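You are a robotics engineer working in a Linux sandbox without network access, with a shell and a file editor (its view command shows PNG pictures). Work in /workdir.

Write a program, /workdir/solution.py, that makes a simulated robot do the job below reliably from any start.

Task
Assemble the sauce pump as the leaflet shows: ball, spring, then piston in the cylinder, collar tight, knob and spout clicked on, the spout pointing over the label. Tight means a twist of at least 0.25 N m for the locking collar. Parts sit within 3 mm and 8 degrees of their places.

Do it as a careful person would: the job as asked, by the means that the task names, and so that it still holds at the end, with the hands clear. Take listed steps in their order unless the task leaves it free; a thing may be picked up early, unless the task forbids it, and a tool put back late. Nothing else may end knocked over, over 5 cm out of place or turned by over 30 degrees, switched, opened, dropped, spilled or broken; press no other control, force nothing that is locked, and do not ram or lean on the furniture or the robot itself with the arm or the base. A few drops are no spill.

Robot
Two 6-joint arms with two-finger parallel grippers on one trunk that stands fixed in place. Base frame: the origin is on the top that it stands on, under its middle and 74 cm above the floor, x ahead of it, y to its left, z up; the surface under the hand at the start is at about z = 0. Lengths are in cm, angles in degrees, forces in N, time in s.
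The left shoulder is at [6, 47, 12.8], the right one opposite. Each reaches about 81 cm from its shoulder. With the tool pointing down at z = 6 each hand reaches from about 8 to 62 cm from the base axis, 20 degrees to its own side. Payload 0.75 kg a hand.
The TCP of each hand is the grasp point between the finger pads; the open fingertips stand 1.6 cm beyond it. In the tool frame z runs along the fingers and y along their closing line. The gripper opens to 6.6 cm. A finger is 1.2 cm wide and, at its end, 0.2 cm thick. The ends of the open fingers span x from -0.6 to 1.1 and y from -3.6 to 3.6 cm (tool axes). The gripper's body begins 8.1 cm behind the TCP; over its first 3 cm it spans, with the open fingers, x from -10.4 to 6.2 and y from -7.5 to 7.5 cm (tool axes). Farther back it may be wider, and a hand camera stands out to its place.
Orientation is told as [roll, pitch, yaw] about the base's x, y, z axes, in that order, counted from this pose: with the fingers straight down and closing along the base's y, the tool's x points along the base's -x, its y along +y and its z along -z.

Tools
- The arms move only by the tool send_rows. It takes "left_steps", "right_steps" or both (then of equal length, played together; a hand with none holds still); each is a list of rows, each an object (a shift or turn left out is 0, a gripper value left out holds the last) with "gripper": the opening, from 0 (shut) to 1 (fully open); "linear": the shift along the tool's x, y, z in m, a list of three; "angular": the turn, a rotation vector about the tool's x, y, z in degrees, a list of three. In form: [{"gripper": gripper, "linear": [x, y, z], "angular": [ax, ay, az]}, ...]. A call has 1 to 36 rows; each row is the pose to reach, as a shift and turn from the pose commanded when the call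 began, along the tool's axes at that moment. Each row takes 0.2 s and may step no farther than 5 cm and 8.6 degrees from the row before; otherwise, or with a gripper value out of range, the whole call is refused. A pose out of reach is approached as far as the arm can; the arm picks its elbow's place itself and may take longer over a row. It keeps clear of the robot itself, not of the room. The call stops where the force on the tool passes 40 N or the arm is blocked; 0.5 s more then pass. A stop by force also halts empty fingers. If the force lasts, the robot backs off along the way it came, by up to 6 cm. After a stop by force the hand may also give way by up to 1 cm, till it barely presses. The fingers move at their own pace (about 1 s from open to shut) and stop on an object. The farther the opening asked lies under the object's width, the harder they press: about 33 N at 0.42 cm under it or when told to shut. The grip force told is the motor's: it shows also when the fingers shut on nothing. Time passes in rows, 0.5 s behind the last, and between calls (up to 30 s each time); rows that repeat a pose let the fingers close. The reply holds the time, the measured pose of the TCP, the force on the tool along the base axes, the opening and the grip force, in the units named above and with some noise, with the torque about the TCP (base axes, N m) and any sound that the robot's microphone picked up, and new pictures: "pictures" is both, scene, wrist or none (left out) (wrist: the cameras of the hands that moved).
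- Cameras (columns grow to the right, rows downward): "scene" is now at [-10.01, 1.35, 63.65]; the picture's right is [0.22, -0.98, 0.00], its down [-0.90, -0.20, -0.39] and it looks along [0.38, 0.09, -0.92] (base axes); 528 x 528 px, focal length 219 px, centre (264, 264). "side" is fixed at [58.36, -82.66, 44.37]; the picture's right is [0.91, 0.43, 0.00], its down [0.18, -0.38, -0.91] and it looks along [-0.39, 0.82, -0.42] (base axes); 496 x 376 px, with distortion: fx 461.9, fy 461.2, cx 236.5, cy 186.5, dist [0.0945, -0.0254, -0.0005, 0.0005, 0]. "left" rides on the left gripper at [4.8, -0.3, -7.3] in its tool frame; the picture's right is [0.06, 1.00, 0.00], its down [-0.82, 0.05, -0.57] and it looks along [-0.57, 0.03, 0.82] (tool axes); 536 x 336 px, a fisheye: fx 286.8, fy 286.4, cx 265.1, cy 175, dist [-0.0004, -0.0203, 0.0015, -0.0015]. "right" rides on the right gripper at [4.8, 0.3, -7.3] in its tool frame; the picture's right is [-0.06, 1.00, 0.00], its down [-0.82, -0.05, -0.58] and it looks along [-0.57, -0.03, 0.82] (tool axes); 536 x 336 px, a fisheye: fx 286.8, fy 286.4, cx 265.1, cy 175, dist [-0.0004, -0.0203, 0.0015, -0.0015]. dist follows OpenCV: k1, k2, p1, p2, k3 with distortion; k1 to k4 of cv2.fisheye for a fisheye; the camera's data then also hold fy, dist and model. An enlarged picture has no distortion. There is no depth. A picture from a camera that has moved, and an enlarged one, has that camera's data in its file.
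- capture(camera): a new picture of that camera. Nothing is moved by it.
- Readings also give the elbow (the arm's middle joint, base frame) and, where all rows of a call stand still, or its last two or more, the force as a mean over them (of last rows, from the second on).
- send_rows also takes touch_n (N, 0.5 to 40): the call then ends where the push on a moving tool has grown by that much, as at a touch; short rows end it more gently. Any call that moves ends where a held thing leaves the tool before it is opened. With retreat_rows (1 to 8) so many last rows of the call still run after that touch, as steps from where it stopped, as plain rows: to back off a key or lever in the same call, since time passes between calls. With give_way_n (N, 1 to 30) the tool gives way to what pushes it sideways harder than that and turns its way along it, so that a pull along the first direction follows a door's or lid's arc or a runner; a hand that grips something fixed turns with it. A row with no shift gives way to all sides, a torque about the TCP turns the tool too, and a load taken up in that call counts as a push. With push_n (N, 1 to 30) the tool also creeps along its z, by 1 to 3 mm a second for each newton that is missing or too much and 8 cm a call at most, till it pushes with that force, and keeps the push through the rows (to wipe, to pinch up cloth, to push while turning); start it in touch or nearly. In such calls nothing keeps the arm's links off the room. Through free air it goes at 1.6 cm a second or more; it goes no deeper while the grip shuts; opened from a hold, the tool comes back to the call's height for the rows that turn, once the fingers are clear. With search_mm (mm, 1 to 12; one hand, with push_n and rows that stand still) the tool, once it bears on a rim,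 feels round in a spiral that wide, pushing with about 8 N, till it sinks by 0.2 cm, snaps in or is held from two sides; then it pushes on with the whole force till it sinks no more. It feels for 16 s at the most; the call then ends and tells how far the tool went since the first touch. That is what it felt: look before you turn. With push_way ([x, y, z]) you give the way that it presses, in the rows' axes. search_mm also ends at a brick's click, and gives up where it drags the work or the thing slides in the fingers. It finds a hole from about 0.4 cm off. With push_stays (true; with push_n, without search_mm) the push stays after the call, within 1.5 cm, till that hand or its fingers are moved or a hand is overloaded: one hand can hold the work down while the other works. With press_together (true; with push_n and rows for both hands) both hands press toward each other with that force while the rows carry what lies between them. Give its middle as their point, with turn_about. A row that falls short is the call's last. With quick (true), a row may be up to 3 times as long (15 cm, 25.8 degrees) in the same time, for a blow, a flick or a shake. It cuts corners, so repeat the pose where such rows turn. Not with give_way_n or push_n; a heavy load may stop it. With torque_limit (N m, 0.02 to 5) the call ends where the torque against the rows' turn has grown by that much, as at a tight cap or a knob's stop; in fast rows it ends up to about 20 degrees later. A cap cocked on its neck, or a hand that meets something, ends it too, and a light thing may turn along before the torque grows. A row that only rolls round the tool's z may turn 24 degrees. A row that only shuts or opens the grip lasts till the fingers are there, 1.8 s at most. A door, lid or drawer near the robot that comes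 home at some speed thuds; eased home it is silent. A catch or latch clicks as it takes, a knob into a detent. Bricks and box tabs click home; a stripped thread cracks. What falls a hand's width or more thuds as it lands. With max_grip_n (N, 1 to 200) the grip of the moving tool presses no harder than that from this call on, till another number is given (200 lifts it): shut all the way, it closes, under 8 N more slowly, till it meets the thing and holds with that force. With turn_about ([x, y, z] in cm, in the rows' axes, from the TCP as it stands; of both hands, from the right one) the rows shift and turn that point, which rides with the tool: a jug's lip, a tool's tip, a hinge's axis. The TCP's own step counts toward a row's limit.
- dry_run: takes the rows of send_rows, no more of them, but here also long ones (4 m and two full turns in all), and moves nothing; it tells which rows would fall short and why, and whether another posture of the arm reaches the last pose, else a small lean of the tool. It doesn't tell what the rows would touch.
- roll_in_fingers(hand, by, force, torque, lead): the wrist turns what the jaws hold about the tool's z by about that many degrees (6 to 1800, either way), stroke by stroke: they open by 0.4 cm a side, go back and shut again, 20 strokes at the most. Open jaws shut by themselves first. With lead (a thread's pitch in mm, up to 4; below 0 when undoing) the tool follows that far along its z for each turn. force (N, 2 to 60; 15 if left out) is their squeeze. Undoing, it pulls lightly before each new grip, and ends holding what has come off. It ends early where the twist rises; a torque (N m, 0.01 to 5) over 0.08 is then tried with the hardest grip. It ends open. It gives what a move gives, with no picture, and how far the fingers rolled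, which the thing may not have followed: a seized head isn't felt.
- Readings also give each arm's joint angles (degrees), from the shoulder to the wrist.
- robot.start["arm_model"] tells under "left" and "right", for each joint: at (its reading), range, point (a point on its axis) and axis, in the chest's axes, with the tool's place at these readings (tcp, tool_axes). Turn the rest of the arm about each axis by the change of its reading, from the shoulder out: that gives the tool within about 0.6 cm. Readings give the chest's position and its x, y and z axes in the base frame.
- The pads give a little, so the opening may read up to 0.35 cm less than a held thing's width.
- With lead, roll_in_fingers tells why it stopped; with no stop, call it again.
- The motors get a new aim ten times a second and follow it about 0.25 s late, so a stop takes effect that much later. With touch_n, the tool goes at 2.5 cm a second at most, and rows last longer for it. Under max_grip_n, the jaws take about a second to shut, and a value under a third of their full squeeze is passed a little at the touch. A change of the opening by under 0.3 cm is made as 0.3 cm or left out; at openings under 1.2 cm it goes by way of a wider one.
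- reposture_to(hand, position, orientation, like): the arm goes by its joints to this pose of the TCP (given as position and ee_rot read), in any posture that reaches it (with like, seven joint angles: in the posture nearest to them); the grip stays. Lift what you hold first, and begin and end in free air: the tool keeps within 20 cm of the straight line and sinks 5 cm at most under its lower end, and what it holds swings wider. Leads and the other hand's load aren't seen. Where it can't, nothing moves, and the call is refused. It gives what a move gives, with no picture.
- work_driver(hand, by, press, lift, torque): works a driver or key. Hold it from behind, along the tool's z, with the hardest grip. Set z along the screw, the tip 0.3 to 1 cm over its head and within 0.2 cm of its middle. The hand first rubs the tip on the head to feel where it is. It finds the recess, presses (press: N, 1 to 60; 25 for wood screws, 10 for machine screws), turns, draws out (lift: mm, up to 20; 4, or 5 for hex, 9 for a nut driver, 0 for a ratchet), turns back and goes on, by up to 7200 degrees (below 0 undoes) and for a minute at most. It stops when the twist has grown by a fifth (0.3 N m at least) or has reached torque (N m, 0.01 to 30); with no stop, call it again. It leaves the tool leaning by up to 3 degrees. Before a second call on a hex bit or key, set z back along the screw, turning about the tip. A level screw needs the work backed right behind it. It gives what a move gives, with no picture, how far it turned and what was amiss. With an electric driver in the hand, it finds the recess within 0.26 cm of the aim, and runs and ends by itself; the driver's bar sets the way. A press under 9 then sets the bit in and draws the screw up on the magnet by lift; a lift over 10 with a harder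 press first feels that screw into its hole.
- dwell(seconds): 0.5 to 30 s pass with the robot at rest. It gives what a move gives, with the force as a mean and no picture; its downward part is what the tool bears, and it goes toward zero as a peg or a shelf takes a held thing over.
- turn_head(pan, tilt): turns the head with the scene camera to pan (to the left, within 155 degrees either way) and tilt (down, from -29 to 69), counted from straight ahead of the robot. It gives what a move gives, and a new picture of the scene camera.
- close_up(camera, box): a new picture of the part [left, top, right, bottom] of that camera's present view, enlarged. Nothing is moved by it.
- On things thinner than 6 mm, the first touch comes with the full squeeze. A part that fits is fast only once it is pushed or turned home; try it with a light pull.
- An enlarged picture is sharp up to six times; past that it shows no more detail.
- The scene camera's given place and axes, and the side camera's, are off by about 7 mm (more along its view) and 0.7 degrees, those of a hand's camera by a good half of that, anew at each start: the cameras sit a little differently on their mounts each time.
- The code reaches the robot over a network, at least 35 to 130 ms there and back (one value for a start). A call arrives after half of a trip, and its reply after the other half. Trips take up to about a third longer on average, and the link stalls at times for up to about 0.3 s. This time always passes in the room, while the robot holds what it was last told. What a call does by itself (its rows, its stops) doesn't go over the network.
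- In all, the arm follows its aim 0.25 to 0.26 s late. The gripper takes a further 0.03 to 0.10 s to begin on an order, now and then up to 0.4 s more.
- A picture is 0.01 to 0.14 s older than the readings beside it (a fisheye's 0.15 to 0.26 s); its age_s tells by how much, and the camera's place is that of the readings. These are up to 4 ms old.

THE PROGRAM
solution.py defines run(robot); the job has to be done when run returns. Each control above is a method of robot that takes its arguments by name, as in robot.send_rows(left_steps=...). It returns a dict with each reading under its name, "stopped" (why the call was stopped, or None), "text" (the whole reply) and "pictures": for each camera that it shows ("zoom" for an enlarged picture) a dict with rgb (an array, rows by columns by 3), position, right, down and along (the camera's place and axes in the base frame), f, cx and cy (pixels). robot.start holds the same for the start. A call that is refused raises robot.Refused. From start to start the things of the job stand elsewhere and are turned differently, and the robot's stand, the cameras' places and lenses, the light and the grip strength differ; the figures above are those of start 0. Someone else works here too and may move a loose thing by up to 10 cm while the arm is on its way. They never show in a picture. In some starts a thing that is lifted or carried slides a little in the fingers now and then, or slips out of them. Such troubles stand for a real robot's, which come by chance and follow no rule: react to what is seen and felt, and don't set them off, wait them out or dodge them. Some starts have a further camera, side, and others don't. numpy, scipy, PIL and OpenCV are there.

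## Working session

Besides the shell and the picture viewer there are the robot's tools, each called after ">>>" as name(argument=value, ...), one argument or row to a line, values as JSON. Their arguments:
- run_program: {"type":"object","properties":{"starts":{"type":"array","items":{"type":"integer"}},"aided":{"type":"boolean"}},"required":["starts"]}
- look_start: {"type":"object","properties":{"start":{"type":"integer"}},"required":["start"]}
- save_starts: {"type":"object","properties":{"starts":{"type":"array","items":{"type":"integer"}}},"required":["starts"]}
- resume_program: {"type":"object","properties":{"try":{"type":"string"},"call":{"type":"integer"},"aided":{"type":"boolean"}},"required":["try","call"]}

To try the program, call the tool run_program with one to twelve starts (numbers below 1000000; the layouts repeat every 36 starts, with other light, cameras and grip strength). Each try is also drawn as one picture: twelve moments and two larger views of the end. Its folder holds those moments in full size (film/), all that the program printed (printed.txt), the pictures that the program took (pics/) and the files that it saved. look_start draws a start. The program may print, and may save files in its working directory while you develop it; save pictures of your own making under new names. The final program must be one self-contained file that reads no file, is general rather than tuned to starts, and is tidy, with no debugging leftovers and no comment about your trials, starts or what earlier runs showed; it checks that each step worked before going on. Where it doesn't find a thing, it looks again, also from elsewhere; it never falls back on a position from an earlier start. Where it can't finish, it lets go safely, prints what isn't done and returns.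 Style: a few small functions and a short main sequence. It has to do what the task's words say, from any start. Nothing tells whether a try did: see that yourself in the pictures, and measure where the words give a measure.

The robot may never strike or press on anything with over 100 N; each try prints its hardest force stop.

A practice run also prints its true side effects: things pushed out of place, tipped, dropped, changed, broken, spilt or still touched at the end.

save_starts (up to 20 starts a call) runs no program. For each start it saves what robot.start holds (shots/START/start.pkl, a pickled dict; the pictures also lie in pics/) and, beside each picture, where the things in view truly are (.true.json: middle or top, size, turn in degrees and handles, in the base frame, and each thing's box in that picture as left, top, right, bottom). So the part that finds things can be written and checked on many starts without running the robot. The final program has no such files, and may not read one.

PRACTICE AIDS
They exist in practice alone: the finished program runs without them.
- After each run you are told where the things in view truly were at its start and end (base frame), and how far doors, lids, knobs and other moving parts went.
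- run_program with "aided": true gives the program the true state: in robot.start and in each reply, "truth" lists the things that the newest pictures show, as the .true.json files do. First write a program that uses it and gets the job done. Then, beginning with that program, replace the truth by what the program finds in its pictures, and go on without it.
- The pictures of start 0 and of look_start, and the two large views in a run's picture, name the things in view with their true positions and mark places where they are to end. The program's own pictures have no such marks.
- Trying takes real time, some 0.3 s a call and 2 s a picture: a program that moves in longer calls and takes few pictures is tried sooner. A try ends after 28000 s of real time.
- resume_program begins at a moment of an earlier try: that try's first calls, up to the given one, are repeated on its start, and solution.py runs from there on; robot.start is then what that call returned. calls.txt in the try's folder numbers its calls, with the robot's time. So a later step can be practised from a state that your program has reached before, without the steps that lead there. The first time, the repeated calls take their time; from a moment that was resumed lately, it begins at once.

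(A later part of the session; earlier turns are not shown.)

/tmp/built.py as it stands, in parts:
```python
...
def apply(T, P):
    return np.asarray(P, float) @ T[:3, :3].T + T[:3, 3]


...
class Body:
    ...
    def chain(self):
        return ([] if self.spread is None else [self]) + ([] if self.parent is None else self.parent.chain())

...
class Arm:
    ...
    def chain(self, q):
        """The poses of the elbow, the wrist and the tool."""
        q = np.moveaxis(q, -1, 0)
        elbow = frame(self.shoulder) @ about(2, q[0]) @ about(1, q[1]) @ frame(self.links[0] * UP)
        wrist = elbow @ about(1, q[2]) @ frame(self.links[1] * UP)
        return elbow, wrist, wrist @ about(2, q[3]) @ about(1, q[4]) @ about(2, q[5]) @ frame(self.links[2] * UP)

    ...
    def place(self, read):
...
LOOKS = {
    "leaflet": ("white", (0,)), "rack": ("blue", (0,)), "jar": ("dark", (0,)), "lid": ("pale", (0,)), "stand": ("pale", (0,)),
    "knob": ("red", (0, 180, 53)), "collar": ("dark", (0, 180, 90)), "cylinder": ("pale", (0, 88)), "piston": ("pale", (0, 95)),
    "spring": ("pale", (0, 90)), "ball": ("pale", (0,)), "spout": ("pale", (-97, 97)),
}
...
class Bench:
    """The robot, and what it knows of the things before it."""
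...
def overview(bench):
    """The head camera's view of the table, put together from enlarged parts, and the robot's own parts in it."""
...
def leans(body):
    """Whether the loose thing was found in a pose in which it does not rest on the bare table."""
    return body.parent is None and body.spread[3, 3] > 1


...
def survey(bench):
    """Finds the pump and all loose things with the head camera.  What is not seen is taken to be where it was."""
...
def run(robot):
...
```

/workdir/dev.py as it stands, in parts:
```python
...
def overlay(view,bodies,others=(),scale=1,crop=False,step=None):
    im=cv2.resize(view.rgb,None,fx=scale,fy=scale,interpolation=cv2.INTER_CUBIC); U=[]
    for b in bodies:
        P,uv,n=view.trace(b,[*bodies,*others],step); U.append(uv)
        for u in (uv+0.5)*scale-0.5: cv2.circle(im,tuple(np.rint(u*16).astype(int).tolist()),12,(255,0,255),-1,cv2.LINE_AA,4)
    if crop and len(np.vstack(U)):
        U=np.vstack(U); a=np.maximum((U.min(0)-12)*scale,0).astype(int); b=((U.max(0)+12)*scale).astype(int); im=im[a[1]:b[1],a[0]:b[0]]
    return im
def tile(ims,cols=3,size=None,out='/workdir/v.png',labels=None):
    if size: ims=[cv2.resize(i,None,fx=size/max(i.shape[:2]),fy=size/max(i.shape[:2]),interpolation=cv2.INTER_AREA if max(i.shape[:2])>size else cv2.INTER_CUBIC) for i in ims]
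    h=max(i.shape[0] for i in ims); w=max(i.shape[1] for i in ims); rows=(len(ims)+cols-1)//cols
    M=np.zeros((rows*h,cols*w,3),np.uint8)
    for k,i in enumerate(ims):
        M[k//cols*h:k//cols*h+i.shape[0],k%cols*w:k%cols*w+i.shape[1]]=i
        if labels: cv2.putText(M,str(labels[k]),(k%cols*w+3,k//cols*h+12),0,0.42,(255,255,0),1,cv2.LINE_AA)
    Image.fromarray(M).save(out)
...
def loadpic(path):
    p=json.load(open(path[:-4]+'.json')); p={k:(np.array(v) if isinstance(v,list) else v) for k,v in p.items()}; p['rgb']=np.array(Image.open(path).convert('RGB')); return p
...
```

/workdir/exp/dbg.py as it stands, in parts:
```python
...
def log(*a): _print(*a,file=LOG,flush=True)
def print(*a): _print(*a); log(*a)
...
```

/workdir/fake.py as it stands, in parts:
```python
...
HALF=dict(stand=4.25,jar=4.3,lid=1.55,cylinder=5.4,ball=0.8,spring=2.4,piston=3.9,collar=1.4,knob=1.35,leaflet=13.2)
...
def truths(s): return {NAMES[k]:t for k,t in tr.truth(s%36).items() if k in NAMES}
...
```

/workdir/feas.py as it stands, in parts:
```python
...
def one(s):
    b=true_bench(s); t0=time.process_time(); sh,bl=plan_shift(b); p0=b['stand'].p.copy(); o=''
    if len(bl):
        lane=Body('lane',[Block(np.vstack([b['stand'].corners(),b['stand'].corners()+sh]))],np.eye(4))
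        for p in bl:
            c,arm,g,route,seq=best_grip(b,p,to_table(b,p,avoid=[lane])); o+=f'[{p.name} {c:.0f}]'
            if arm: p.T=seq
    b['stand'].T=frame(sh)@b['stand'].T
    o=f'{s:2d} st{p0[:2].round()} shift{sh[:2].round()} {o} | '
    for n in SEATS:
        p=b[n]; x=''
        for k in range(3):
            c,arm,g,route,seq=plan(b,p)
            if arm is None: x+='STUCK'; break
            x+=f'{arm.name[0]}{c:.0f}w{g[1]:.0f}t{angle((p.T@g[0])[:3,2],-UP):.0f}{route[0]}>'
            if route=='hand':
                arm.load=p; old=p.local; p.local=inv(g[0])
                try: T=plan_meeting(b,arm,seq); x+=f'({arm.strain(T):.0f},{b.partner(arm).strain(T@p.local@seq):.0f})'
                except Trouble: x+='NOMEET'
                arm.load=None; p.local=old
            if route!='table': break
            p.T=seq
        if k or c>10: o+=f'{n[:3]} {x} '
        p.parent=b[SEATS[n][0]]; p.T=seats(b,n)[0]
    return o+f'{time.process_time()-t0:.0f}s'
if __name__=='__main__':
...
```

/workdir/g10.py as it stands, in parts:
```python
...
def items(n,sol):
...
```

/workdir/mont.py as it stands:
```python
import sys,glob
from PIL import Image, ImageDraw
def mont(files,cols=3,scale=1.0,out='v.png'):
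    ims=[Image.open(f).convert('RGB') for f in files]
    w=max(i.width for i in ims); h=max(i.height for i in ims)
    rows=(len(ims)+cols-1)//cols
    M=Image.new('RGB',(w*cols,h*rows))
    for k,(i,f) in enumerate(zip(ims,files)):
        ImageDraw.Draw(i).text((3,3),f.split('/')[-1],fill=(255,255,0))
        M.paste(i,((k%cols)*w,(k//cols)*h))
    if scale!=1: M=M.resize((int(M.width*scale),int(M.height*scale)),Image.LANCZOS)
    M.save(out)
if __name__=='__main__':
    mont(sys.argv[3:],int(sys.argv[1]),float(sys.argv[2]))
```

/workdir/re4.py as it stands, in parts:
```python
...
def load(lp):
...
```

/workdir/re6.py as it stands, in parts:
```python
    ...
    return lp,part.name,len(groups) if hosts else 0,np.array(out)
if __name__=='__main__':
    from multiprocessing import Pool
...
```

>>> run_program(
  starts=[86,91,72,73,74,75,76,77,78,79,80,81],
  aided=true,
)

```text
start 86: the program ran to its end; ended at 1379 s after 825 calls; force stops 0; side effects: none; picture: runs/052_start86/film.png
truly, at the start (base frame, cm): sauce pump stand middle [18.0, -8.0, 4.3], turned 2.0 degrees; sauce jar middle [28.4, 17.1, 4.3], turned 118.0 degrees; pump lid middle [53.1, 20.4, 1.6], turned 17.0 degrees; pump cylinder middle [33.9, -45.7, 5.4], turned -136.0 degrees; valve ball middle [28.5, -28.0, 2.8], turned -90.0 degrees; pump spring middle [35.2, -24.0, 2.4], turned 57.0 degrees; pump piston middle [11.1, -23.6, 3.9], turned 135.0 degrees; locking collar middle [21.4, 32.5, 1.4], turned 57.0 degrees; plunger knob middle [46.3, 35.9, 1.4], turned -7.0 degrees; pump spout middle [22.2, -23.9, 0.9], turned -16.0 degrees; leaflet middle [54.8, -26.1, 13.3], turned -99.0 degrees
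truly, at the end (base frame, cm): sauce pump stand middle [18.0, -8.0, 4.3], turned 2.0 degrees; sauce jar middle [18.0, -8.1, 5.7], turned 1.0 degrees; pump lid middle [18.0, -8.1, 10.9], turned -1.0 degrees; pump cylinder middle [18.1, -6.3, 8.2], turned -16.0 degrees; valve ball middle [18.1, -6.3, 4.0], turned -9.0 degrees; pump spring middle [18.1, -6.3, 7.6], turned 74.0 degrees; pump piston middle [18.0, -6.3, 13.9], turned 116.0 degrees; locking collar middle [18.1, -6.3, 12.8], turned -133.0 degrees; plunger knob middle [17.9, -6.3, 18.1], turned -170.0 degrees; pump spout middle [18.0, -14.6, 13.5], turned 0.0 degrees; tined rotor middle [31.0, 85.5, 6.1], turned -90.0 degrees; leaflet middle [54.8, -26.1, 13.3], turned -99.0 degrees
Trouble: the spring or the cylinder is not to be seen.
Trouble: the spring or the cylinder is not to be seen.
Trouble: the spring or the cylinder is not to be seen.
The pump is assembled.

start 91: the program ran to its end; ended at 1072 s after 673 calls; force stops 0; side effects: none; picture: runs/052_start91/film.png
truly, at the start (base frame, cm): sauce pump stand middle [48.3, 2.5, 4.3], turned 91.0 degrees; sauce jar middle [17.2, 0.0, 4.3], turned 119.0 degrees; pump lid middle [16.2, 32.6, 1.6], turned -25.0 degrees; pump cylinder middle [19.4, -44.8, 5.4], turned 3.0 degrees; valve ball middle [28.5, -28.0, 2.8], turned -90.0 degrees; pump spring middle [34.5, -19.3, 2.4], turned 11.0 degrees; pump piston middle [16.0, -37.9, 3.9], turned -172.0 degrees; locking collar middle [51.6, 39.1, 1.4], turned -93.0 degrees; plunger knob middle [34.6, 9.4, 1.4], turned 92.0 degrees; pump spout middle [36.2, -28.1, 0.9], turned -159.0 degrees; leaflet middle [55.4, -28.7, 13.3], turned -96.0 degrees
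truly, at the end (base frame, cm): sauce pump stand middle [35.1, 11.0, 4.3], turned 95.0 degrees; sauce jar middle [35.1, 11.0, 5.7], turned -87.0 degrees; pump lid middle [35.1, 11.0, 10.9], turned 92.0 degrees; pump cylinder middle [33.3, 10.9, 8.2], turned -102.0 degrees; valve ball middle [33.3, 10.9, 4.0], turned -125.0 degrees; pump spring middle [33.3, 10.9, 7.6], turned 82.0 degrees; pump piston middle [33.3, 11.0, 13.9], turned 51.0 degrees; locking collar middle [33.3, 10.9, 12.8], turned -116.0 degrees; plunger knob middle [33.3, 11.1, 18.1], turned 142.0 degrees; pump spout middle [41.6, 11.3, 13.5], turned 93.0 degrees; tined rotor middle [31.0, 85.5, 6.1], turned -90.0 degrees; leaflet middle [55.4, -28.7, 13.3], turned -96.0 degrees
Trouble: the lid or the jar is not to be seen.
The pump is assembled.

start 72: the program ran to its end; ended at 1043 s after 651 calls; force stops 0; side effects: none; picture: runs/052_start72/film.png
truly, at the start (base frame, cm): sauce pump stand middle [37.2, -12.0, 4.3], turned -108.0 degrees; sauce jar middle [13.8, 3.4, 4.3], turned -94.0 degrees; pump lid middle [25.9, 42.4, 1.6], turned 153.0 degrees; pump cylinder middle [17.7, -24.4, 5.4], turned 126.0 degrees; valve ball middle [28.5, -28.0, 2.8], turned -90.0 degrees; pump spring middle [24.4, -12.4, 2.4], turned 117.0 degrees; pump piston middle [6.7, -25.3, 3.9], turned -130.0 degrees; locking collar middle [47.6, 21.6, 1.4], turned -48.0 degrees; plunger knob middle [35.1, 3.9, 1.4], turned -126.0 degrees; pump spout middle [39.0, -28.3, 0.9], turned 104.0 degrees; leaflet middle [59.9, -23.9, 13.3], turned -92.0 degrees
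truly, at the end (base frame, cm): sauce pump stand middle [37.2, -12.0, 4.3], turned -108.0 degrees; sauce jar middle [37.2, -12.0, 5.7], turned 70.0 degrees; pump lid middle [37.2, -12.0, 10.9], turned -112.0 degrees; pump cylinder middle [38.8, -12.6, 8.2], turned 63.0 degrees; valve ball middle [38.8, -12.6, 4.0], turned -110.0 degrees; pump spring middle [38.8, -12.6, 7.6], turned -156.0 degrees; pump piston middle [38.8, -12.5, 13.9], turned 100.0 degrees; locking collar middle [38.8, -12.6, 12.8], turned -158.0 degrees; plunger knob middle [38.9, -12.5, 18.1], turned -130.0 degrees; pump spout middle [31.0, -9.8, 13.5], turned -107.0 degrees; tined rotor middle [31.0, 85.5, 6.1], turned -90.0 degrees
Trouble: the left arm was stopped: stopped in row 1 (left hand): the held thing left the tool; the commanded pose is now the measured one.
The pump is assembled.

start 73: the program ran to its end; ended at 581 s after 330 calls; force stops 0; side effects: none; picture: runs/052_start73/film.png
truly, at the start (base frame, cm): sauce pump stand middle [28.9, -4.5, 4.3], turned -5.0 degrees; sauce jar middle [14.0, 6.9, 4.3], turned -174.0 degrees; pump lid middle [8.8, 25.3, 1.6], turned 26.0 degrees; pump cylinder middle [15.7, -18.3, 5.4], turned -136.0 degrees; valve ball middle [23.5, -28.0, 2.8], turned -90.0 degrees; pump spring middle [10.9, -10.2, 2.4], turned -13.0 degrees; pump piston middle [33.1, -28.2, 3.9], turned -160.0 degrees; locking collar middle [26.5, 47.0, 1.4], turned 162.0 degrees; plunger knob middle [25.5, 33.8, 1.4], turned 25.0 degrees; pump spout middle [11.7, -27.5, 0.9], turned -134.0 degrees; leaflet middle [47.8, -20.3, 13.3], turned -94.0 degrees
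truly, at the end (base frame, cm): sauce pump stand middle [28.9, -4.5, 4.3], turned -5.0 degrees; sauce jar middle [14.0, 6.9, 4.3], turned -174.0 degrees; pump lid middle [8.8, 25.3, 1.6], turned 26.0 degrees; pump cylinder middle [15.7, -18.3, 5.4], turned -136.0 degrees; valve ball middle [23.5, -28.0, 2.8], turned -90.0 degrees; pump spring middle [10.9, -10.2, 2.4], turned -13.0 degrees; pump piston middle [33.1, -28.2, 3.9], turned -160.0 degrees; locking collar middle [26.5, 47.0, 1.4], turned 162.0 degrees; plunger knob middle [25.5, 33.8, 1.4], turned 25.0 degrees; pump spout middle [11.7, -27.5, 0.9], turned -134.0 degrees; tined rotor middle [26.0, 85.5, 6.1], turned -90.0 degrees
Trouble: the label is not to be seen.
Trouble: the label is not to be seen.
Trouble: the label is not to be seen.
Trouble: the label is not to be seen.
Trouble: the label is not to be seen.
Trouble: the label is not to be seen.
Not done: finding the things, bringing the stand within reach, fitting the jar, fitting the lid, fitting the cylinder, fitting the ball, fitting the spring, fitting the piston, fitting the collar, tightening the collar, fitting the knob, fitting the spout.

start 74: the program ran to its end; ended at 1088 s after 643 calls; force stops 0; side effects: none; picture: runs/052_start74/film.png
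truly, at the start (base frame, cm): sauce pump stand middle [18.7, -4.7, 4.3], turned -101.0 degrees; sauce jar middle [44.4, 0.7, 4.3], turned -142.0 degrees; pump lid middle [33.6, 20.2, 1.6], turned -153.0 degrees; pump cylinder middle [20.0, -17.0, 5.4], turned -163.0 degrees; valve ball middle [28.5, -28.0, 2.8], turned -90.0 degrees; pump spring middle [19.8, -41.9, 2.4], turned -157.0 degrees; pump piston middle [39.3, -18.2, 3.9], turned 140.0 degrees; locking collar middle [15.9, 8.3, 1.4], turned 117.0 degrees; plunger knob middle [33.3, 43.6, 1.4], turned 7.0 degrees; pump spout middle [35.2, -37.1, 0.9], turned -15.0 degrees; leaflet middle [53.8, -34.0, 13.3], turned -93.0 degrees
truly, at the end (base frame, cm): sauce pump stand middle [24.4, -4.7, 4.3], turned -101.0 degrees; sauce jar middle [24.3, -4.7, 5.7], turned -103.0 degrees; pump lid middle [24.2, -4.6, 10.9], turned -103.0 degrees; pump cylinder middle [25.9, -5.1, 8.2], turned -178.0 degrees; valve ball middle [25.9, -5.1, 4.0], turned -58.0 degrees; pump spring middle [26.0, -5.0, 7.6], turned -178.0 degrees; pump piston middle [26.0, -5.1, 13.9], turned 168.0 degrees; locking collar middle [26.0, -5.0, 12.8], turned 138.0 degrees; plunger knob middle [26.0, -5.2, 18.1], turned -140.0 degrees; pump spout middle [17.9, -3.2, 13.5], turned -102.0 degrees; tined rotor middle [31.0, 85.5, 6.1], turned -90.0 degrees; leaflet middle [53.8, -34.0, 13.3], turned -93.0 degrees
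The pump is assembled.

start 75: the program ran to its end; ended at 1065 s after 669 calls; force stops 0; side effects: none; picture: runs/052_start75/film.png
truly, at the start (base frame, cm): sauce pump stand middle [27.3, -7.3, 4.3], turned -79.0 degrees; sauce jar middle [27.7, 9.1, 4.3], turned 20.0 degrees; pump lid middle [25.7, 29.2, 1.6], turned -3.0 degrees; pump cylinder middle [43.9, -5.5, 5.4], turned -112.0 degrees; valve ball middle [28.5, -28.0, 2.8], turned -90.0 degrees; pump spring middle [42.0, -26.2, 2.4], turned -15.0 degrees; pump piston middle [43.2, -11.3, 3.9], turned 168.0 degrees; locking collar middle [50.1, 7.0, 1.4], turned 6.0 degrees; plunger knob middle [25.3, 48.7, 1.4], turned 87.0 degrees; pump spout middle [39.6, -18.5, 0.9], turned -80.0 degrees; leaflet middle [58.4, -30.7, 13.3], turned -90.0 degrees
truly, at the end (base frame, cm): sauce pump stand middle [27.3, -7.5, 4.3], turned -79.0 degrees; sauce jar middle [27.2, -7.3, 5.7], turned -78.0 degrees; pump lid middle [27.2, -7.4, 10.9], turned -78.0 degrees; pump cylinder middle [29.0, -7.0, 8.2], turned -119.0 degrees; valve ball middle [29.0, -7.0, 4.0], turned -74.0 degrees; pump spring middle [29.0, -7.1, 7.6], turned -29.0 degrees; pump piston middle [29.0, -7.1, 13.9], turned 135.0 degrees; locking collar middle [29.0, -7.0, 12.8], turned -45.0 degrees; plunger knob middle [29.0, -7.1, 18.1], turned 160.0 degrees; pump spout middle [20.8, -8.8, 13.5], turned -77.0 degrees; tined rotor middle [31.0, 85.5, 6.1], turned -90.0 degrees; leaflet middle [58.4, -30.7, 13.3], turned -90.0 degrees
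Trouble: the collar is not where it was.
The pump is assembled.

start 76: the program ran to its end; ended at 987 s after 628 calls; force stops 0; side effects: none; picture: runs/052_start76/film.png
truly, at the start (base frame, cm): sauce pump stand middle [11.8, -26.0, 4.3], turned 19.0 degrees; sauce jar middle [19.0, -3.3, 4.3], turned -49.0 degrees; pump lid middle [40.8, -3.2, 1.6], turned 96.0 degrees; pump cylinder middle [42.9, -44.6, 5.4], turned 58.0 degrees; valve ball middle [28.5, -28.0, 2.8], turned -90.0 degrees; pump spring middle [42.2, -35.7, 2.4], turned -138.0 degrees; pump piston middle [36.1, -15.5, 3.9], turned -180.0 degrees; locking collar middle [26.6, 11.6, 1.4], turned -163.0 degrees; plunger knob middle [14.3, 20.0, 1.4], turned -99.0 degrees; pump spout middle [25.4, -53.6, 0.9], turned 65.0 degrees; leaflet middle [60.0, -27.2, 13.3], turned -90.0 degrees; tined rotor middle [31.0, 85.5, 6.1], turned -90.0 degrees
truly, at the end (base frame, cm): sauce pump stand middle [16.0, -24.2, 4.3], turned 22.0 degrees; sauce jar middle [16.0, -24.1, 5.7], turned 21.0 degrees; pump lid middle [16.0, -24.1, 10.9], turned 21.0 degrees; pump cylinder middle [15.3, -22.4, 8.2], turned 166.0 degrees; valve ball middle [15.3, -22.4, 4.0], turned -130.0 degrees; pump spring middle [15.4, -22.5, 7.6], turned -173.0 degrees; pump piston middle [15.3, -22.4, 13.9], turned -83.0 degrees; locking collar middle [15.3, -22.4, 12.8], turned -177.0 degrees; plunger knob middle [15.2, -22.3, 18.1], turned -92.0 degrees; pump spout middle [18.3, -30.2, 13.5], turned 20.0 degrees; tined rotor middle [31.0, 85.5, 6.1], turned -90.0 degrees
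Trouble: the stand is not where it was.
The pump is assembled.

start 77: the program ran to its end; ended at 1197 s after 690 calls; force stops 0; side effects: none; picture: runs/052_start77/film.png
truly, at the start (base frame, cm): sauce pump stand middle [22.0, 4.6, 4.3], turned -167.0 degrees; sauce jar middle [16.7, -21.2, 4.3], turned 157.0 degrees; pump lid middle [27.3, 24.3, 1.6], turned 115.0 degrees; pump cylinder middle [40.1, -22.4, 5.4], turned 5.0 degrees; valve ball middle [28.5, -28.0, 2.8], turned -90.0 degrees; pump spring middle [12.2, -35.4, 2.4], turned -23.0 degrees; pump piston middle [28.3, -7.3, 3.9], turned -35.0 degrees; locking collar middle [6.5, 32.1, 1.4], turned 85.0 degrees; plunger knob middle [34.6, 43.2, 1.4], turned 30.0 degrees; pump spout middle [25.9, -34.4, 1.4], turned 113.0 degrees; leaflet middle [54.1, -24.8, 13.3], turned -88.0 degrees
truly, at the end (base frame, cm): sauce pump stand middle [22.0, 4.6, 4.3], turned -167.0 degrees; sauce jar middle [22.0, 4.6, 5.7], turned -169.0 degrees; pump lid middle [22.0, 4.7, 10.9], turned -170.0 degrees; pump cylinder middle [22.3, 2.9, 8.2], turned 54.0 degrees; valve ball middle [22.3, 2.9, 4.0], turned -71.0 degrees; pump spring middle [22.3, 2.9, 7.6], turned -120.0 degrees; pump piston middle [22.3, 2.9, 13.9], turned -44.0 degrees; locking collar middle [22.3, 2.9, 12.8], turned 98.0 degrees; plunger knob middle [22.3, 2.9, 18.1], turned -107.0 degrees; pump spout middle [20.7, 11.0, 13.5], turned -167.0 degrees; tined rotor middle [31.0, 85.5, 6.1], turned -90.0 degrees; leaflet middle [54.1, -24.8, 13.3], turned -88.0 degrees
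Trouble: the spout is not where it was.
The pump is assembled.

start 78: the program ran to its end; ended at 1107 s after 651 calls; force stops 0; side effects: none; picture: runs/052_start78/film.png
truly, at the start (base frame, cm): sauce pump stand middle [23.2, 9.7, 4.3], turned -24.0 degrees; sauce jar middle [40.4, 6.9, 4.3], turned 79.0 degrees; pump lid middle [46.9, 33.5, 1.6], turned -100.0 degrees; pump cylinder middle [39.3, -36.8, 5.4], turned -51.0 degrees; valve ball middle [28.5, -18.0, 2.8], turned -90.0 degrees; pump spring middle [7.2, -31.7, 2.4], turned 41.0 degrees; pump piston middle [39.0, -22.6, 3.9], turned 95.0 degrees; locking collar middle [19.8, 32.0, 1.4], turned -36.0 degrees; plunger knob middle [32.2, 29.8, 1.4], turned -16.0 degrees; pump spout middle [35.2, -27.8, 0.9], turned -144.0 degrees; leaflet middle [55.7, -25.4, 13.3], turned -95.0 degrees
truly, at the end (base frame, cm): sauce pump stand middle [23.2, 9.7, 4.3], turned -24.0 degrees; sauce jar middle [23.2, 9.7, 5.7], turned -26.0 degrees; pump lid middle [23.3, 9.8, 10.9], turned -27.0 degrees; pump cylinder middle [24.1, 11.4, 8.2], turned 72.0 degrees; valve ball middle [24.1, 11.4, 4.0], turned -8.0 degrees; pump spring middle [24.1, 11.4, 7.6], turned -82.0 degrees; pump piston middle [24.1, 11.4, 13.9], turned -159.0 degrees; locking collar middle [24.1, 11.4, 12.8], turned -41.0 degrees; plunger knob middle [24.1, 11.4, 18.1], turned -54.0 degrees; pump spout middle [20.4, 4.0, 13.5], turned -26.0 degrees
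Trouble: the lid is not where it was.
The pump is assembled.

start 79: the program ran to its end; ended at 1000 s after 626 calls; force stops 0; side effects: none; picture: runs/052_start79/film.png
truly, at the start (base frame, cm): sauce pump stand middle [20.3, -3.0, 4.3], turned 60.0 degrees; sauce jar middle [43.8, 1.8, 4.3], turned -148.0 degrees; pump lid middle [26.3, 29.4, 1.6], turned -68.0 degrees; pump cylinder middle [14.6, -20.0, 5.4], turned 53.0 degrees; valve ball middle [28.5, -28.0, 2.8], turned -90.0 degrees; pump spring middle [38.3, -16.6, 2.4], turned -155.0 degrees; pump piston middle [41.8, -21.2, 3.9], turned 18.0 degrees; locking collar middle [24.3, 11.0, 1.4], turned -166.0 degrees; plunger knob middle [34.3, 17.0, 1.4], turned -161.0 degrees; pump spout middle [20.5, -31.6, 0.9], turned -20.0 degrees; leaflet middle [58.8, -31.1, 13.3], turned -89.0 degrees
truly, at the end (base frame, cm): sauce pump stand middle [19.8, -3.9, 4.3], turned 62.0 degrees; sauce jar middle [19.6, -3.9, 5.7], turned -118.0 degrees; pump lid middle [19.5, -3.9, 10.9], turned 62.0 degrees; pump cylinder middle [17.9, -3.1, 8.2], turned 67.0 degrees; valve ball middle [17.9, -3.1, 4.0], turned -156.0 degrees; pump spring middle [18.0, -3.1, 7.6], turned 21.0 degrees; pump piston middle [17.9, -3.0, 13.9], turned 130.0 degrees; locking collar middle [17.9, -3.1, 12.8], turned -179.0 degrees; plunger knob middle [17.8, -3.0, 18.1], turned 76.0 degrees; pump spout middle [25.2, -7.0, 13.5], turned 61.0 degrees; leaflet middle [58.8, -31.1, 13.3], turned -89.0 degrees
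The pump is assembled.

start 80: the program ran to its end; ended at 1588 s after 828 calls; force stops 0; side effects: none; picture: runs/052_start80/film.png
truly, at the start (base frame, cm): sauce pump stand middle [18.6, -9.7, 4.3], turned -7.0 degrees; sauce jar middle [29.8, 7.0, 4.3], turned -101.0 degrees; pump lid middle [16.7, 25.2, 1.6], turned -111.0 degrees; pump cylinder middle [49.9, -0.3, 5.4], turned 135.0 degrees; valve ball middle [28.5, -28.0, 2.8], turned -90.0 degrees; pump spring middle [35.0, -42.6, 2.4], turned -121.0 degrees; pump piston middle [45.6, -14.0, 3.9], turned -130.0 degrees; locking collar middle [53.1, 21.5, 1.4], turned -87.0 degrees; plunger knob middle [29.1, 19.4, 1.4], turned -171.0 degrees; pump spout middle [24.5, -43.0, 4.3], turned 178.0 degrees; leaflet middle [51.5, -40.7, 13.3], turned -88.0 degrees
truly, at the end (base frame, cm): sauce pump stand middle [18.6, -9.7, 4.3], turned -7.0 degrees; sauce jar middle [18.6, -9.8, 5.7], turned -9.0 degrees; pump lid middle [18.7, -9.7, 10.9], turned -10.0 degrees; pump cylinder middle [19.0, -8.0, 8.2], turned -174.0 degrees; valve ball middle [19.0, -8.0, 4.0], turned -81.0 degrees; pump spring middle [18.9, -8.0, 7.6], turned -84.0 degrees; pump piston middle [19.1, -7.9, 13.9], turned -154.0 degrees; locking collar middle [19.0, -7.9, 12.8], turned -138.0 degrees; plunger knob middle [19.1, -7.9, 18.1], turned -166.0 degrees; pump spout middle [24.5, -43.0, 4.3], turned 178.0 degrees; leaflet middle [51.5, -40.7, 13.3], turned -88.0 degrees; tined rotor middle [31.0, 85.5, 6.1], turned -90.0 degrees
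Trouble: the spout is not to be found.
Trouble: the spout is not to be found.
Trouble: the spout is not to be found.
Trouble: the spout is not to be found.
Trouble: no hand gets at the spout.
Trouble: no hand gets at the spout.
Not done: fitting the spout.

start 81: the program ran to its end; ended at 988 s after 644 calls; force stops 0; side effects: none; picture: runs/052_start81/film.png
truly, at the start (base frame, cm): sauce pump stand middle [21.9, -1.1, 4.3], turned 162.0 degrees; sauce jar middle [24.3, 15.5, 4.3], turned -95.0 degrees; pump lid middle [22.9, 34.6, 1.6], turned -7.0 degrees; pump cylinder middle [12.3, -14.3, 5.4], turned 12.0 degrees; valve ball middle [23.5, -23.0, 2.8], turned -90.0 degrees; pump spring middle [19.3, -21.8, 2.4], turned 142.0 degrees; pump piston middle [35.2, -12.7, 3.9], turned -126.0 degrees; locking collar middle [5.0, 18.2, 1.4], turned -93.0 degrees; plunger knob middle [42.1, 38.9, 1.4], turned -118.0 degrees; pump spout middle [33.5, -21.6, 0.9], turned 131.0 degrees; leaflet middle [52.7, -22.0, 13.3], turned -82.0 degrees
truly, at the end (base frame, cm): sauce pump stand middle [21.9, -1.1, 4.3], turned 162.0 degrees; sauce jar middle [21.9, -1.2, 5.7], turned 160.0 degrees; pump lid middle [21.9, -1.3, 10.9], turned 159.0 degrees; pump cylinder middle [21.2, -3.0, 8.2], turned -28.0 degrees; valve ball middle [21.2, -3.0, 4.0], turned -102.0 degrees; pump spring middle [21.3, -3.0, 7.6], turned -164.0 degrees; pump piston middle [21.2, -2.9, 13.9], turned -111.0 degrees; locking collar middle [21.3, -2.9, 12.8], turned -49.0 degrees; plunger knob middle [21.2, -2.8, 18.1], turned 99.0 degrees; pump spout middle [24.2, 4.8, 13.5], turned 162.0 degrees; tined rotor middle [26.0, 90.5, 6.1], turned -90.0 degrees
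Trouble: the right arm was stopped: stopped in row 3 (right hand): the held thing left the tool; the commanded pose is now the measured one.
The pump is assembled.
```

```bash
cd /workdir; grep "look[0-9]\|survey" runs/052_start73/log.txt | cut -c1-250 | head -14; grep "survey\|all_round\|pick spout\|^Trouble" runs/052_start80/log.txt | cut -c1-330;  grep "spring" runs/052_start86/log.txt | grep "insert\|pick" | cut -c1-330;  grep "FAIL" runs/052_start91/log.txt | cut -c1-330; python3 mont.py 3 0.7 runs/052_start73/look006.jpg runs/052_start73/look007.jpg runs/052_start73/look000.jpg runs/052_start80/pics/000_scene.png
```

```text
  survey # 17 rack:0.64 jar:0.50[0.2 0.  0. ] lid:0.79[ 0.3 -0.  -0. ] stand:0.41[22.4  0.2 -0.1] leaflet:0.31 knob:0.75[ 0.1 -0.2 -0. ] collar:0.68[ 0.1 -0.3 -0. ] cylinder:0.67[ 0.3  0.2 -0. ] spring:0.65[ 0.3  0.1 -0.2] piston:0.63[0.2 0.2 0. ] ba
 look0 #21 get_bearings l ok hand[ 0.13 -0.36 -0.48  1.77 -0.37  2.42] lid:0.82/293[ 0.27 -0.01 -0.04]t0/0
 look1 #24 get_bearings l ok hand[-0.3   0.11  0.15 -0.26  0.28  0.43] jar:0.59/436[ 0.23  0.01 -0.  ]t0/0
 look2 #31 get_bearings r ok hand[-0.39 -0.07 -1.04 -5.34 -1.63 -0.43] rack:0.85/459
 look3 #36 get_bearings r ok hand[-0.71 -0.34 -0.06 -0.52  0.39  0.46] jar:0.47/423[ 0.33  0.07 -0.  ]t0/0
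 look4 #40 get_bearings r ok hand[-0.1   0.05 -0.76 -0.57  0.42 -0.25] lid:0.76/274[ 0.27  0.04 -0.04]t0/0
 look5 #43 find_label r ok hand[-0.13  0.18 -0.24 -0.14  0.51  0.83] stand:0.54/83[22.44  0.14 -0.05]t0/0
  survey # 62 rack:0.78 jar:0.51[ 0.2  0.  -0. ] lid:0.80[ 0.3 -0.  -0. ] stand:0.41[22.4  0.1 -0.1] leaflet:0.65 knob:0.76[ 0.1 -0.2 -0. ] collar:0.68[ 0.1 -0.3 -0. ] cylinder:0.67[ 0.3  0.2 -0. ] spring:0.66[ 0.3  0.1 -0.2] piston:0.63[0.2 0.2 0. ]
  survey # 70 rack:0.78 jar:0.50[ 0.2  0.  -0. ] lid:0.80[ 0.3 -0.  -0. ] stand:0.41[22.4  0.1 -0.1] leaflet:0.71 knob:0.75[ 0.1 -0.2 -0. ] collar:0.69[ 0.1 -0.3 -0. ] cylinder:0.67[ 0.3  0.2 -0. ] spring:0.63[ 0.3  0.1 -0.2] piston:0.64[0.2 0.2 0. ]
 look6 #75 get_bearings l ok hand[-0.01 -0.01 -0.1   0.21 -0.07  0.18] lid:0.81/293[ 0.21 -0.02 -0.04]t0/0
 look7 #78 get_bearings l ok hand[-0.13  0.03  0.02  0.05  0.08 -0.05] jar:0.59/440[ 0.24  0.03 -0.02]t0/0
 look8 #85 get_bearings r ok hand[ 0.14  0.1  -0.04 -0.36 -0.27 -0.25] rack:0.82/448
 look9 #89 get_bearings r ok hand[-0.03 -0.06  0.09 -0.09 -0.3   0.16] jar:0.44/439[ 0.28  0.13 -0.02]t0/0
 look10 #93 get_bearings r ok hand[-0.05  0.01 -0.2  -0.21  0.24 -0.11] lid:0.77/273[ 0.21  0.02 -0.04]t0/0
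  survey # 16 leaflet:0.71 rack:0.66 jar:0.46[-1.5 -0.5 -0. ] lid:0.77[-1.4 -0.7 -0. ] stand:0.40[-1.2 -0.6 -0. ] knob:0.73[-1.5 -0.6 -0.1] collar:0.71[-1.6 -0.6 -0. ] cylinder:0.75[-1.5 -0.5 -0. ] spring:0.69[-1.1 -0.6 -0.2] piston:0.70[-1.4 -0.4  0. ] ball:0.61[-1.3 -0.4  0. ] spout:0.39[-14.4  79.9  -0.2]
  all_round #536 spout False views 4 [-14.73  79.63  -0.26]t22/2
Trouble: the spout is not to be found.
  survey # 584 leaflet:0.53 rack:0.74 stand:0.40[-1.3 -0.7 -0. ] spout:0.36[-14.4  80.   -0.5]
  all_round #598 spout False views 4 [-10.08  88.22  -0.1 ]t75/2
Trouble: the spout is not to be found.
  survey # 645 leaflet:0.56 rack:0.74 stand:0.40[-1.3 -0.7 -0. ] spout:0.38[-14.4  79.9  -0.3]
  all_round #658 spout False views 4 [-14.56  79.54  -0.36]t20/2
Trouble: the spout is not to be found.
  survey # 705 leaflet:0.63 rack:0.74 stand:0.40[-1.3 -0.7 -0. ] spout:0.38[-14.4  79.9  -0.2]
  all_round #718 spout False views 4 [-14.77  79.59  -0.39]t20/2
Trouble: the spout is not to be found.
  survey # 765 leaflet:0.63 rack:0.74 stand:0.40[-1.3 -0.7 -0. ] spout:0.39[-14.4  79.9  -0.2]
  all_round #778 spout True views 4 [-10.01  88.17   0.13]t65/2
Trouble: no hand gets at the spout.
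  survey # 796 leaflet:0.63 rack:0.74 stand:0.40[-1.3 -0.7 -0. ] spout:0.38[-14.4  79.9  -0.3]
  all_round #809 spout True views 4 [-9.98 87.83 -0.11]t76/2
Trouble: no hand gets at the spout.
  survey # 827 leaflet:0.63 rack:0.74 stand:0.40[-1.3 -0.7 -0. ] spout:0.37[-14.5  79.8  -0.2]
  pick spring right seat cost 3.2 w2.0 lean 10 [ 42.  20. 105. -11.  49.  44.]
 look30 #273 insert r FAIL hand[-0.1  -0.11 -0.04 -0.    0.   -0.01] cylinder:0.66/178[-0.37 -0.05  0.05]t0/0 lid:0.70/203[-0.41  0.01  0.03]t0/0 stand:0.59/211[-0.46  0.04 -0.05]t0/0 spring:0.30/6[-0.96  0.18  0.24]t1/2
 look31 #297 insert r FAIL hand[-0.12 -0.07  0.02 -0.    0.   -0.  ] cylinder:0.65/165[-0.37 -0.05  0.05]t0/0 lid:0.70/200[-0.41  0.01  0.03]t0/0 jar:0.61/8[-0.41  0.01  0.01]t0/0 stand:0.60/214[-0.46  0.04 -0.05]t0/0 spring:0.51/9[-0.87  0.11  0.59]t0/1
 look32 #321 insert r FAIL hand[-0.12 -0.08  0.01 -0.    0.   -0.  ] cylinder:0.65/166[-0.37 -0.05  0.05]t0/0 lid:0.70/200[-0.41  0.01  0.03]t0/0 stand:0.59/212[-0.46  0.04 -0.05]t0/0 spring:0.59/9[-0.82  0.1   0.57]t0/1
  pick spring right hand cost 14.3 w2.0 lean 1 [52. 50. 55. -3. 75.  4.]
 look39 #438 insert l ok hand[-0.13  0.25  0.06  0.4   0.75  0.23] cylinder:0.67/428[-0.61  0.02  0.03]t0/0 lid:0.76/365[-0.65  0.08  0.04]t0/0 jar:0.67/13[-0.56  0.04  0.01]t0/0 stand:0.66/276[-0.6   0.05 -0.05]t0/0 spring:0.62/263[-0.73  0.04  0.01]t3/177
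 look40 #445 insert l ok hand[-0.01  0.08  0.22 -0.3  -0.2  -0.05] spring:0.50/238[-0.62  0.07  0.27]t1/179 cylinder:0.62/330[-0.55  0.02  0.01]t0/0 lid:0.74/313[-0.59  0.08  0.02]t0/0 jar:0.69/13[-0.53  0.05 -0.01]t0/0 stand:0.63/215[-0.57  0.06 -0.07]t0/0
 look20 #169 insert l FAIL hand[ 0.07 -0.07  0.02 -0.    0.    0.01] jar:0.49/396[-0.3   0.66  0.01]t0/0 stand:0.54/256[-0.35  0.66 -0.04]t0/0 lid:0.33/338[-0.37  0.6  -0.44]t0/21
```

View /workdir/v.png

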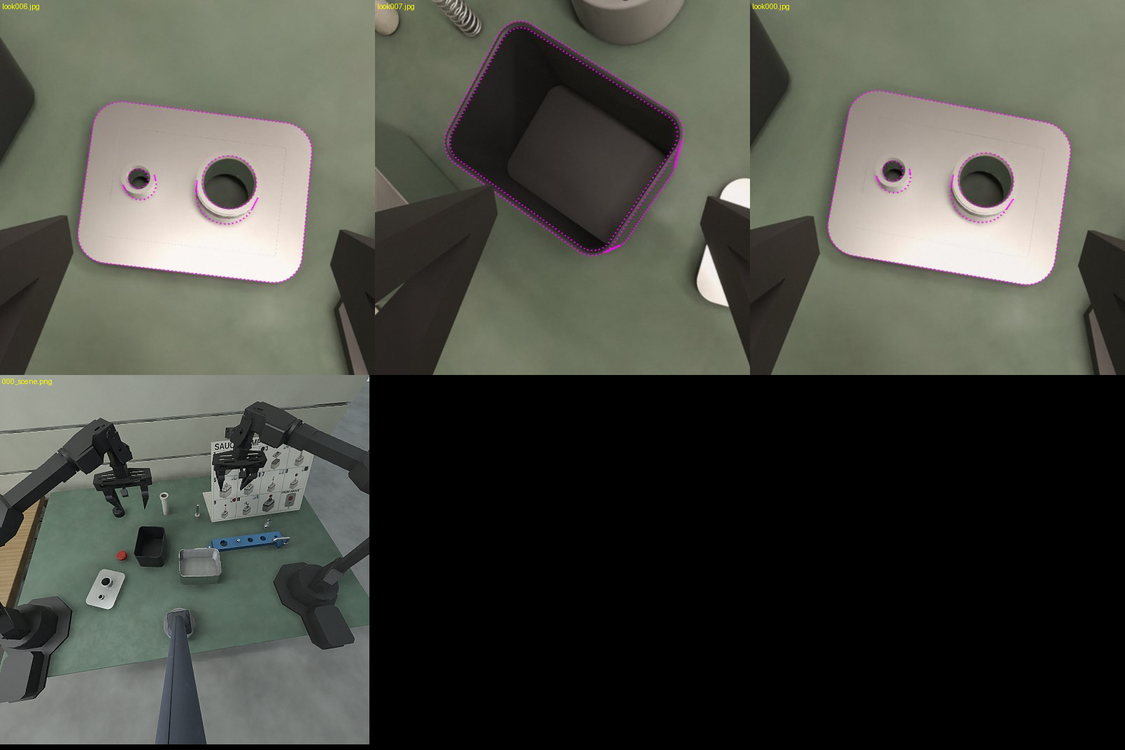

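```bash
cd /workdir && cat > svstat.py <<'EOF'
import glob,re,numpy as np,collections,sys
S=collections.defaultdict(list); n=0
for f in sorted(glob.glob('runs/0[3-9]*_start*/log.txt')):
    L=[l for l in open(f) if l.startswith('  survey #')]
    if not L or 'jar:' not in L[0] or 'lid:' not in L[0] or int(L[0].split()[2])>30: continue
    n+=1; it=re.findall(r'(\w+):(\d\.\d+)(?:\[([^\]]*)\])?',L[0]); E={a:np.array(c.split(),float) for a,b,c in it if c}; med=np.median(list(E.values()),0)
    for a,b,c in it:
        e=np.linalg.norm((E[a]-med)[:2]) if c else 0
        if e>1.5 or float(b)<0.3: print(f.split('/')[1],a,b,round(e,1))
        if e<=1.5: S[a].append(float(b))
    miss={'leaflet','rack','jar','lid','stand','knob','collar','cylinder','spring','piston','ball','spout'}-{a for a,b,c in it}
    if miss: print(f.split('/')[1],'missing',miss)
print(n)
for a,v in S.items(): print(a,np.percentile(v,[0,5,25,50,95]).round(2))
EOF
python3 svstat.py
```

```text
034_start5 ball 0.28 0.1
034_start8 spout 0.37 3.9
040_start41 cylinder 0.53 3.3
040_start44 spout 0.41 4.0
040_start8 spout 0.36 3.6
041_start8 spout 0.42 2.9
045_start33 piston 0.21 1.1
048_start41 cylinder 0.48 3.3
048_start44 spout 0.40 4.1
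050_start41 cylinder 0.41 2.1
050_start64 jar 0.29 0.2
052_start73 stand 0.41 22.1
052_start78 stand 0.27 0.1
052_start80 spout 0.39 81.5
103
leaflet [0.31 0.53 0.64 0.71 0.86]
rack [0.5  0.55 0.7  0.76 0.85]
jar [0.29 0.39 0.48 0.57 0.7 ]
lid [0.38 0.39 0.7  0.74 0.79]
stand [0.27 0.37 0.42 0.49 0.83]
knob [0.66 0.68 0.73 0.75 0.79]
collar [0.6  0.63 0.68 0.71 0.75]
cylinder [0.32 0.43 0.66 0.69 0.77]
spring [0.47 0.53 0.61 0.67 0.75]
piston [0.21 0.54 0.61 0.64 0.73]
ball [0.28 0.41 0.46 0.5  0.61]
spout [0.32 0.37 0.43 0.49 0.63]
```

```bash
cd /workdir && cat > sv2.py <<'EOF'
# replay the first survey of runs:  sv2.py run...
from fake import *
class Replay:
    Refused=RuntimeError
    def __init__(s,run):
        s.start=pickle.load(open(f'/workdir/shots/{int(run.split("start")[1])%36}/start.pkl','rb')); fs=sorted(glob.glob(f'runs/{run}/pics/*.png'))
        k=next(i for i,f in enumerate(fs) if 'scene' in f and not os.path.basename(f).startswith('000')); s.scene=loadpic(fs[k]); s.tiles=[loadpic(f) for f in fs[k+1:k+9]]; s.k=0
    def turn_head(s,**k): return dict(pictures=dict(scene=s.scene))
    def close_up(s,**k): s.k+=1; return dict(pictures=dict(zoom=s.tiles[(s.k-1)%8]))
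def bench_of(run):
    b=Bench(Replay(run)); b.rest=lambda: None
    for a in b.arms: a.place(a.chain(np.array([25.0*a.side,-10,95,0,95,0]))[2])
    return b
def centre(b): return apply(b.T,(0,-2.9,3.25) if b.name=='spout' else (0,0,HALF.get(b.name,0)))
def report(b,run):
    T=truths(int(run.split('start')[1])); E={n:(centre(x)-T[n]['centre'])[:2] for n,x in b.things.items() if n in T and n!='leaflet'}; med=np.median(list(E.values()),0); o=''
    for n in LOOKS:
        if n not in b.things: o+=f'{n}:NONE '; continue
        e=np.linalg.norm(E[n]-med) if n in E else 0
        o+=f'{n[:3]}{b[n].score:.2f}'+'*'*leans(b[n])+(f'(E{e:.1f})' if e>1.5 else '')+' '
    return o
def one(run):
    b=bench_of(run); t0=time.process_time(); survey(b); print(run,f'{time.process_time()-t0:.0f}s',report(b,run),flush=True)
    v=overview(b).view; return overlay(v,list(b.things.values()),scale=1)
if __name__=='__main__':
    from multiprocessing import Pool
    ims=Pool(2).map(one,sys.argv[1:],1)
    if len(ims)<3: tile(ims,1,1400)
EOF
OMP_NUM_THREADS=1 python3 sv2.py 052_start73 052_start80
```

```text
multiprocessing.pool.RemoteTraceback: 
"""
Traceback (most recent call last):
  File "/workdir/sv2.py", line 23, in one
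    b=bench_of(run); t0=time.process_time(); survey(b); print(run,f'{time.process_time()-t0:.0f}s',report(b,run),flush=True)
                                                                                                   ~~~~~~^^^^^^^
  File "/workdir/sv2.py", line 20, in report
    o+=f'{n[:3]}{b[n].score:.2f}'+'*'*leans(b[n])+(f'(E{e:.1f})' if e>1.5 else '')+' '
                                  ~~~^~~~~~~~~~~~
TypeError: can't multiply sequence by non-int of type 'numpy.bool'
"""

The above exception was the direct cause of the following exception:

Traceback (most recent call last):
  File "/workdir/sv2.py", line 27, in <module>
    ims=Pool(2).map(one,sys.argv[1:],1)
TypeError: can't multiply sequence by non-int of type 'numpy.bool'
```

```bash
cd /workdir && sed -i "s/'\*'\*leans(b\[n\])/'*'*bool(leans(b[n]))/" sv2.py && OMP_NUM_THREADS=1 python3 sv2.py 052_start73 052_start80
```

```text
052_start80 26s lea0.71 rac0.66 jar0.46 lid0.77 sta0.40 kno0.73 col0.71 cyl0.75 pis0.70 spr0.69 bal0.61 spo0.39*(E81.5) 
052_start73 30s lea0.31 rac0.64 jar0.50 lid0.79 sta0.41(E22.1) kno0.75 col0.68 cyl0.67 pis0.63 spr0.65 bal0.44 spo0.32 
```

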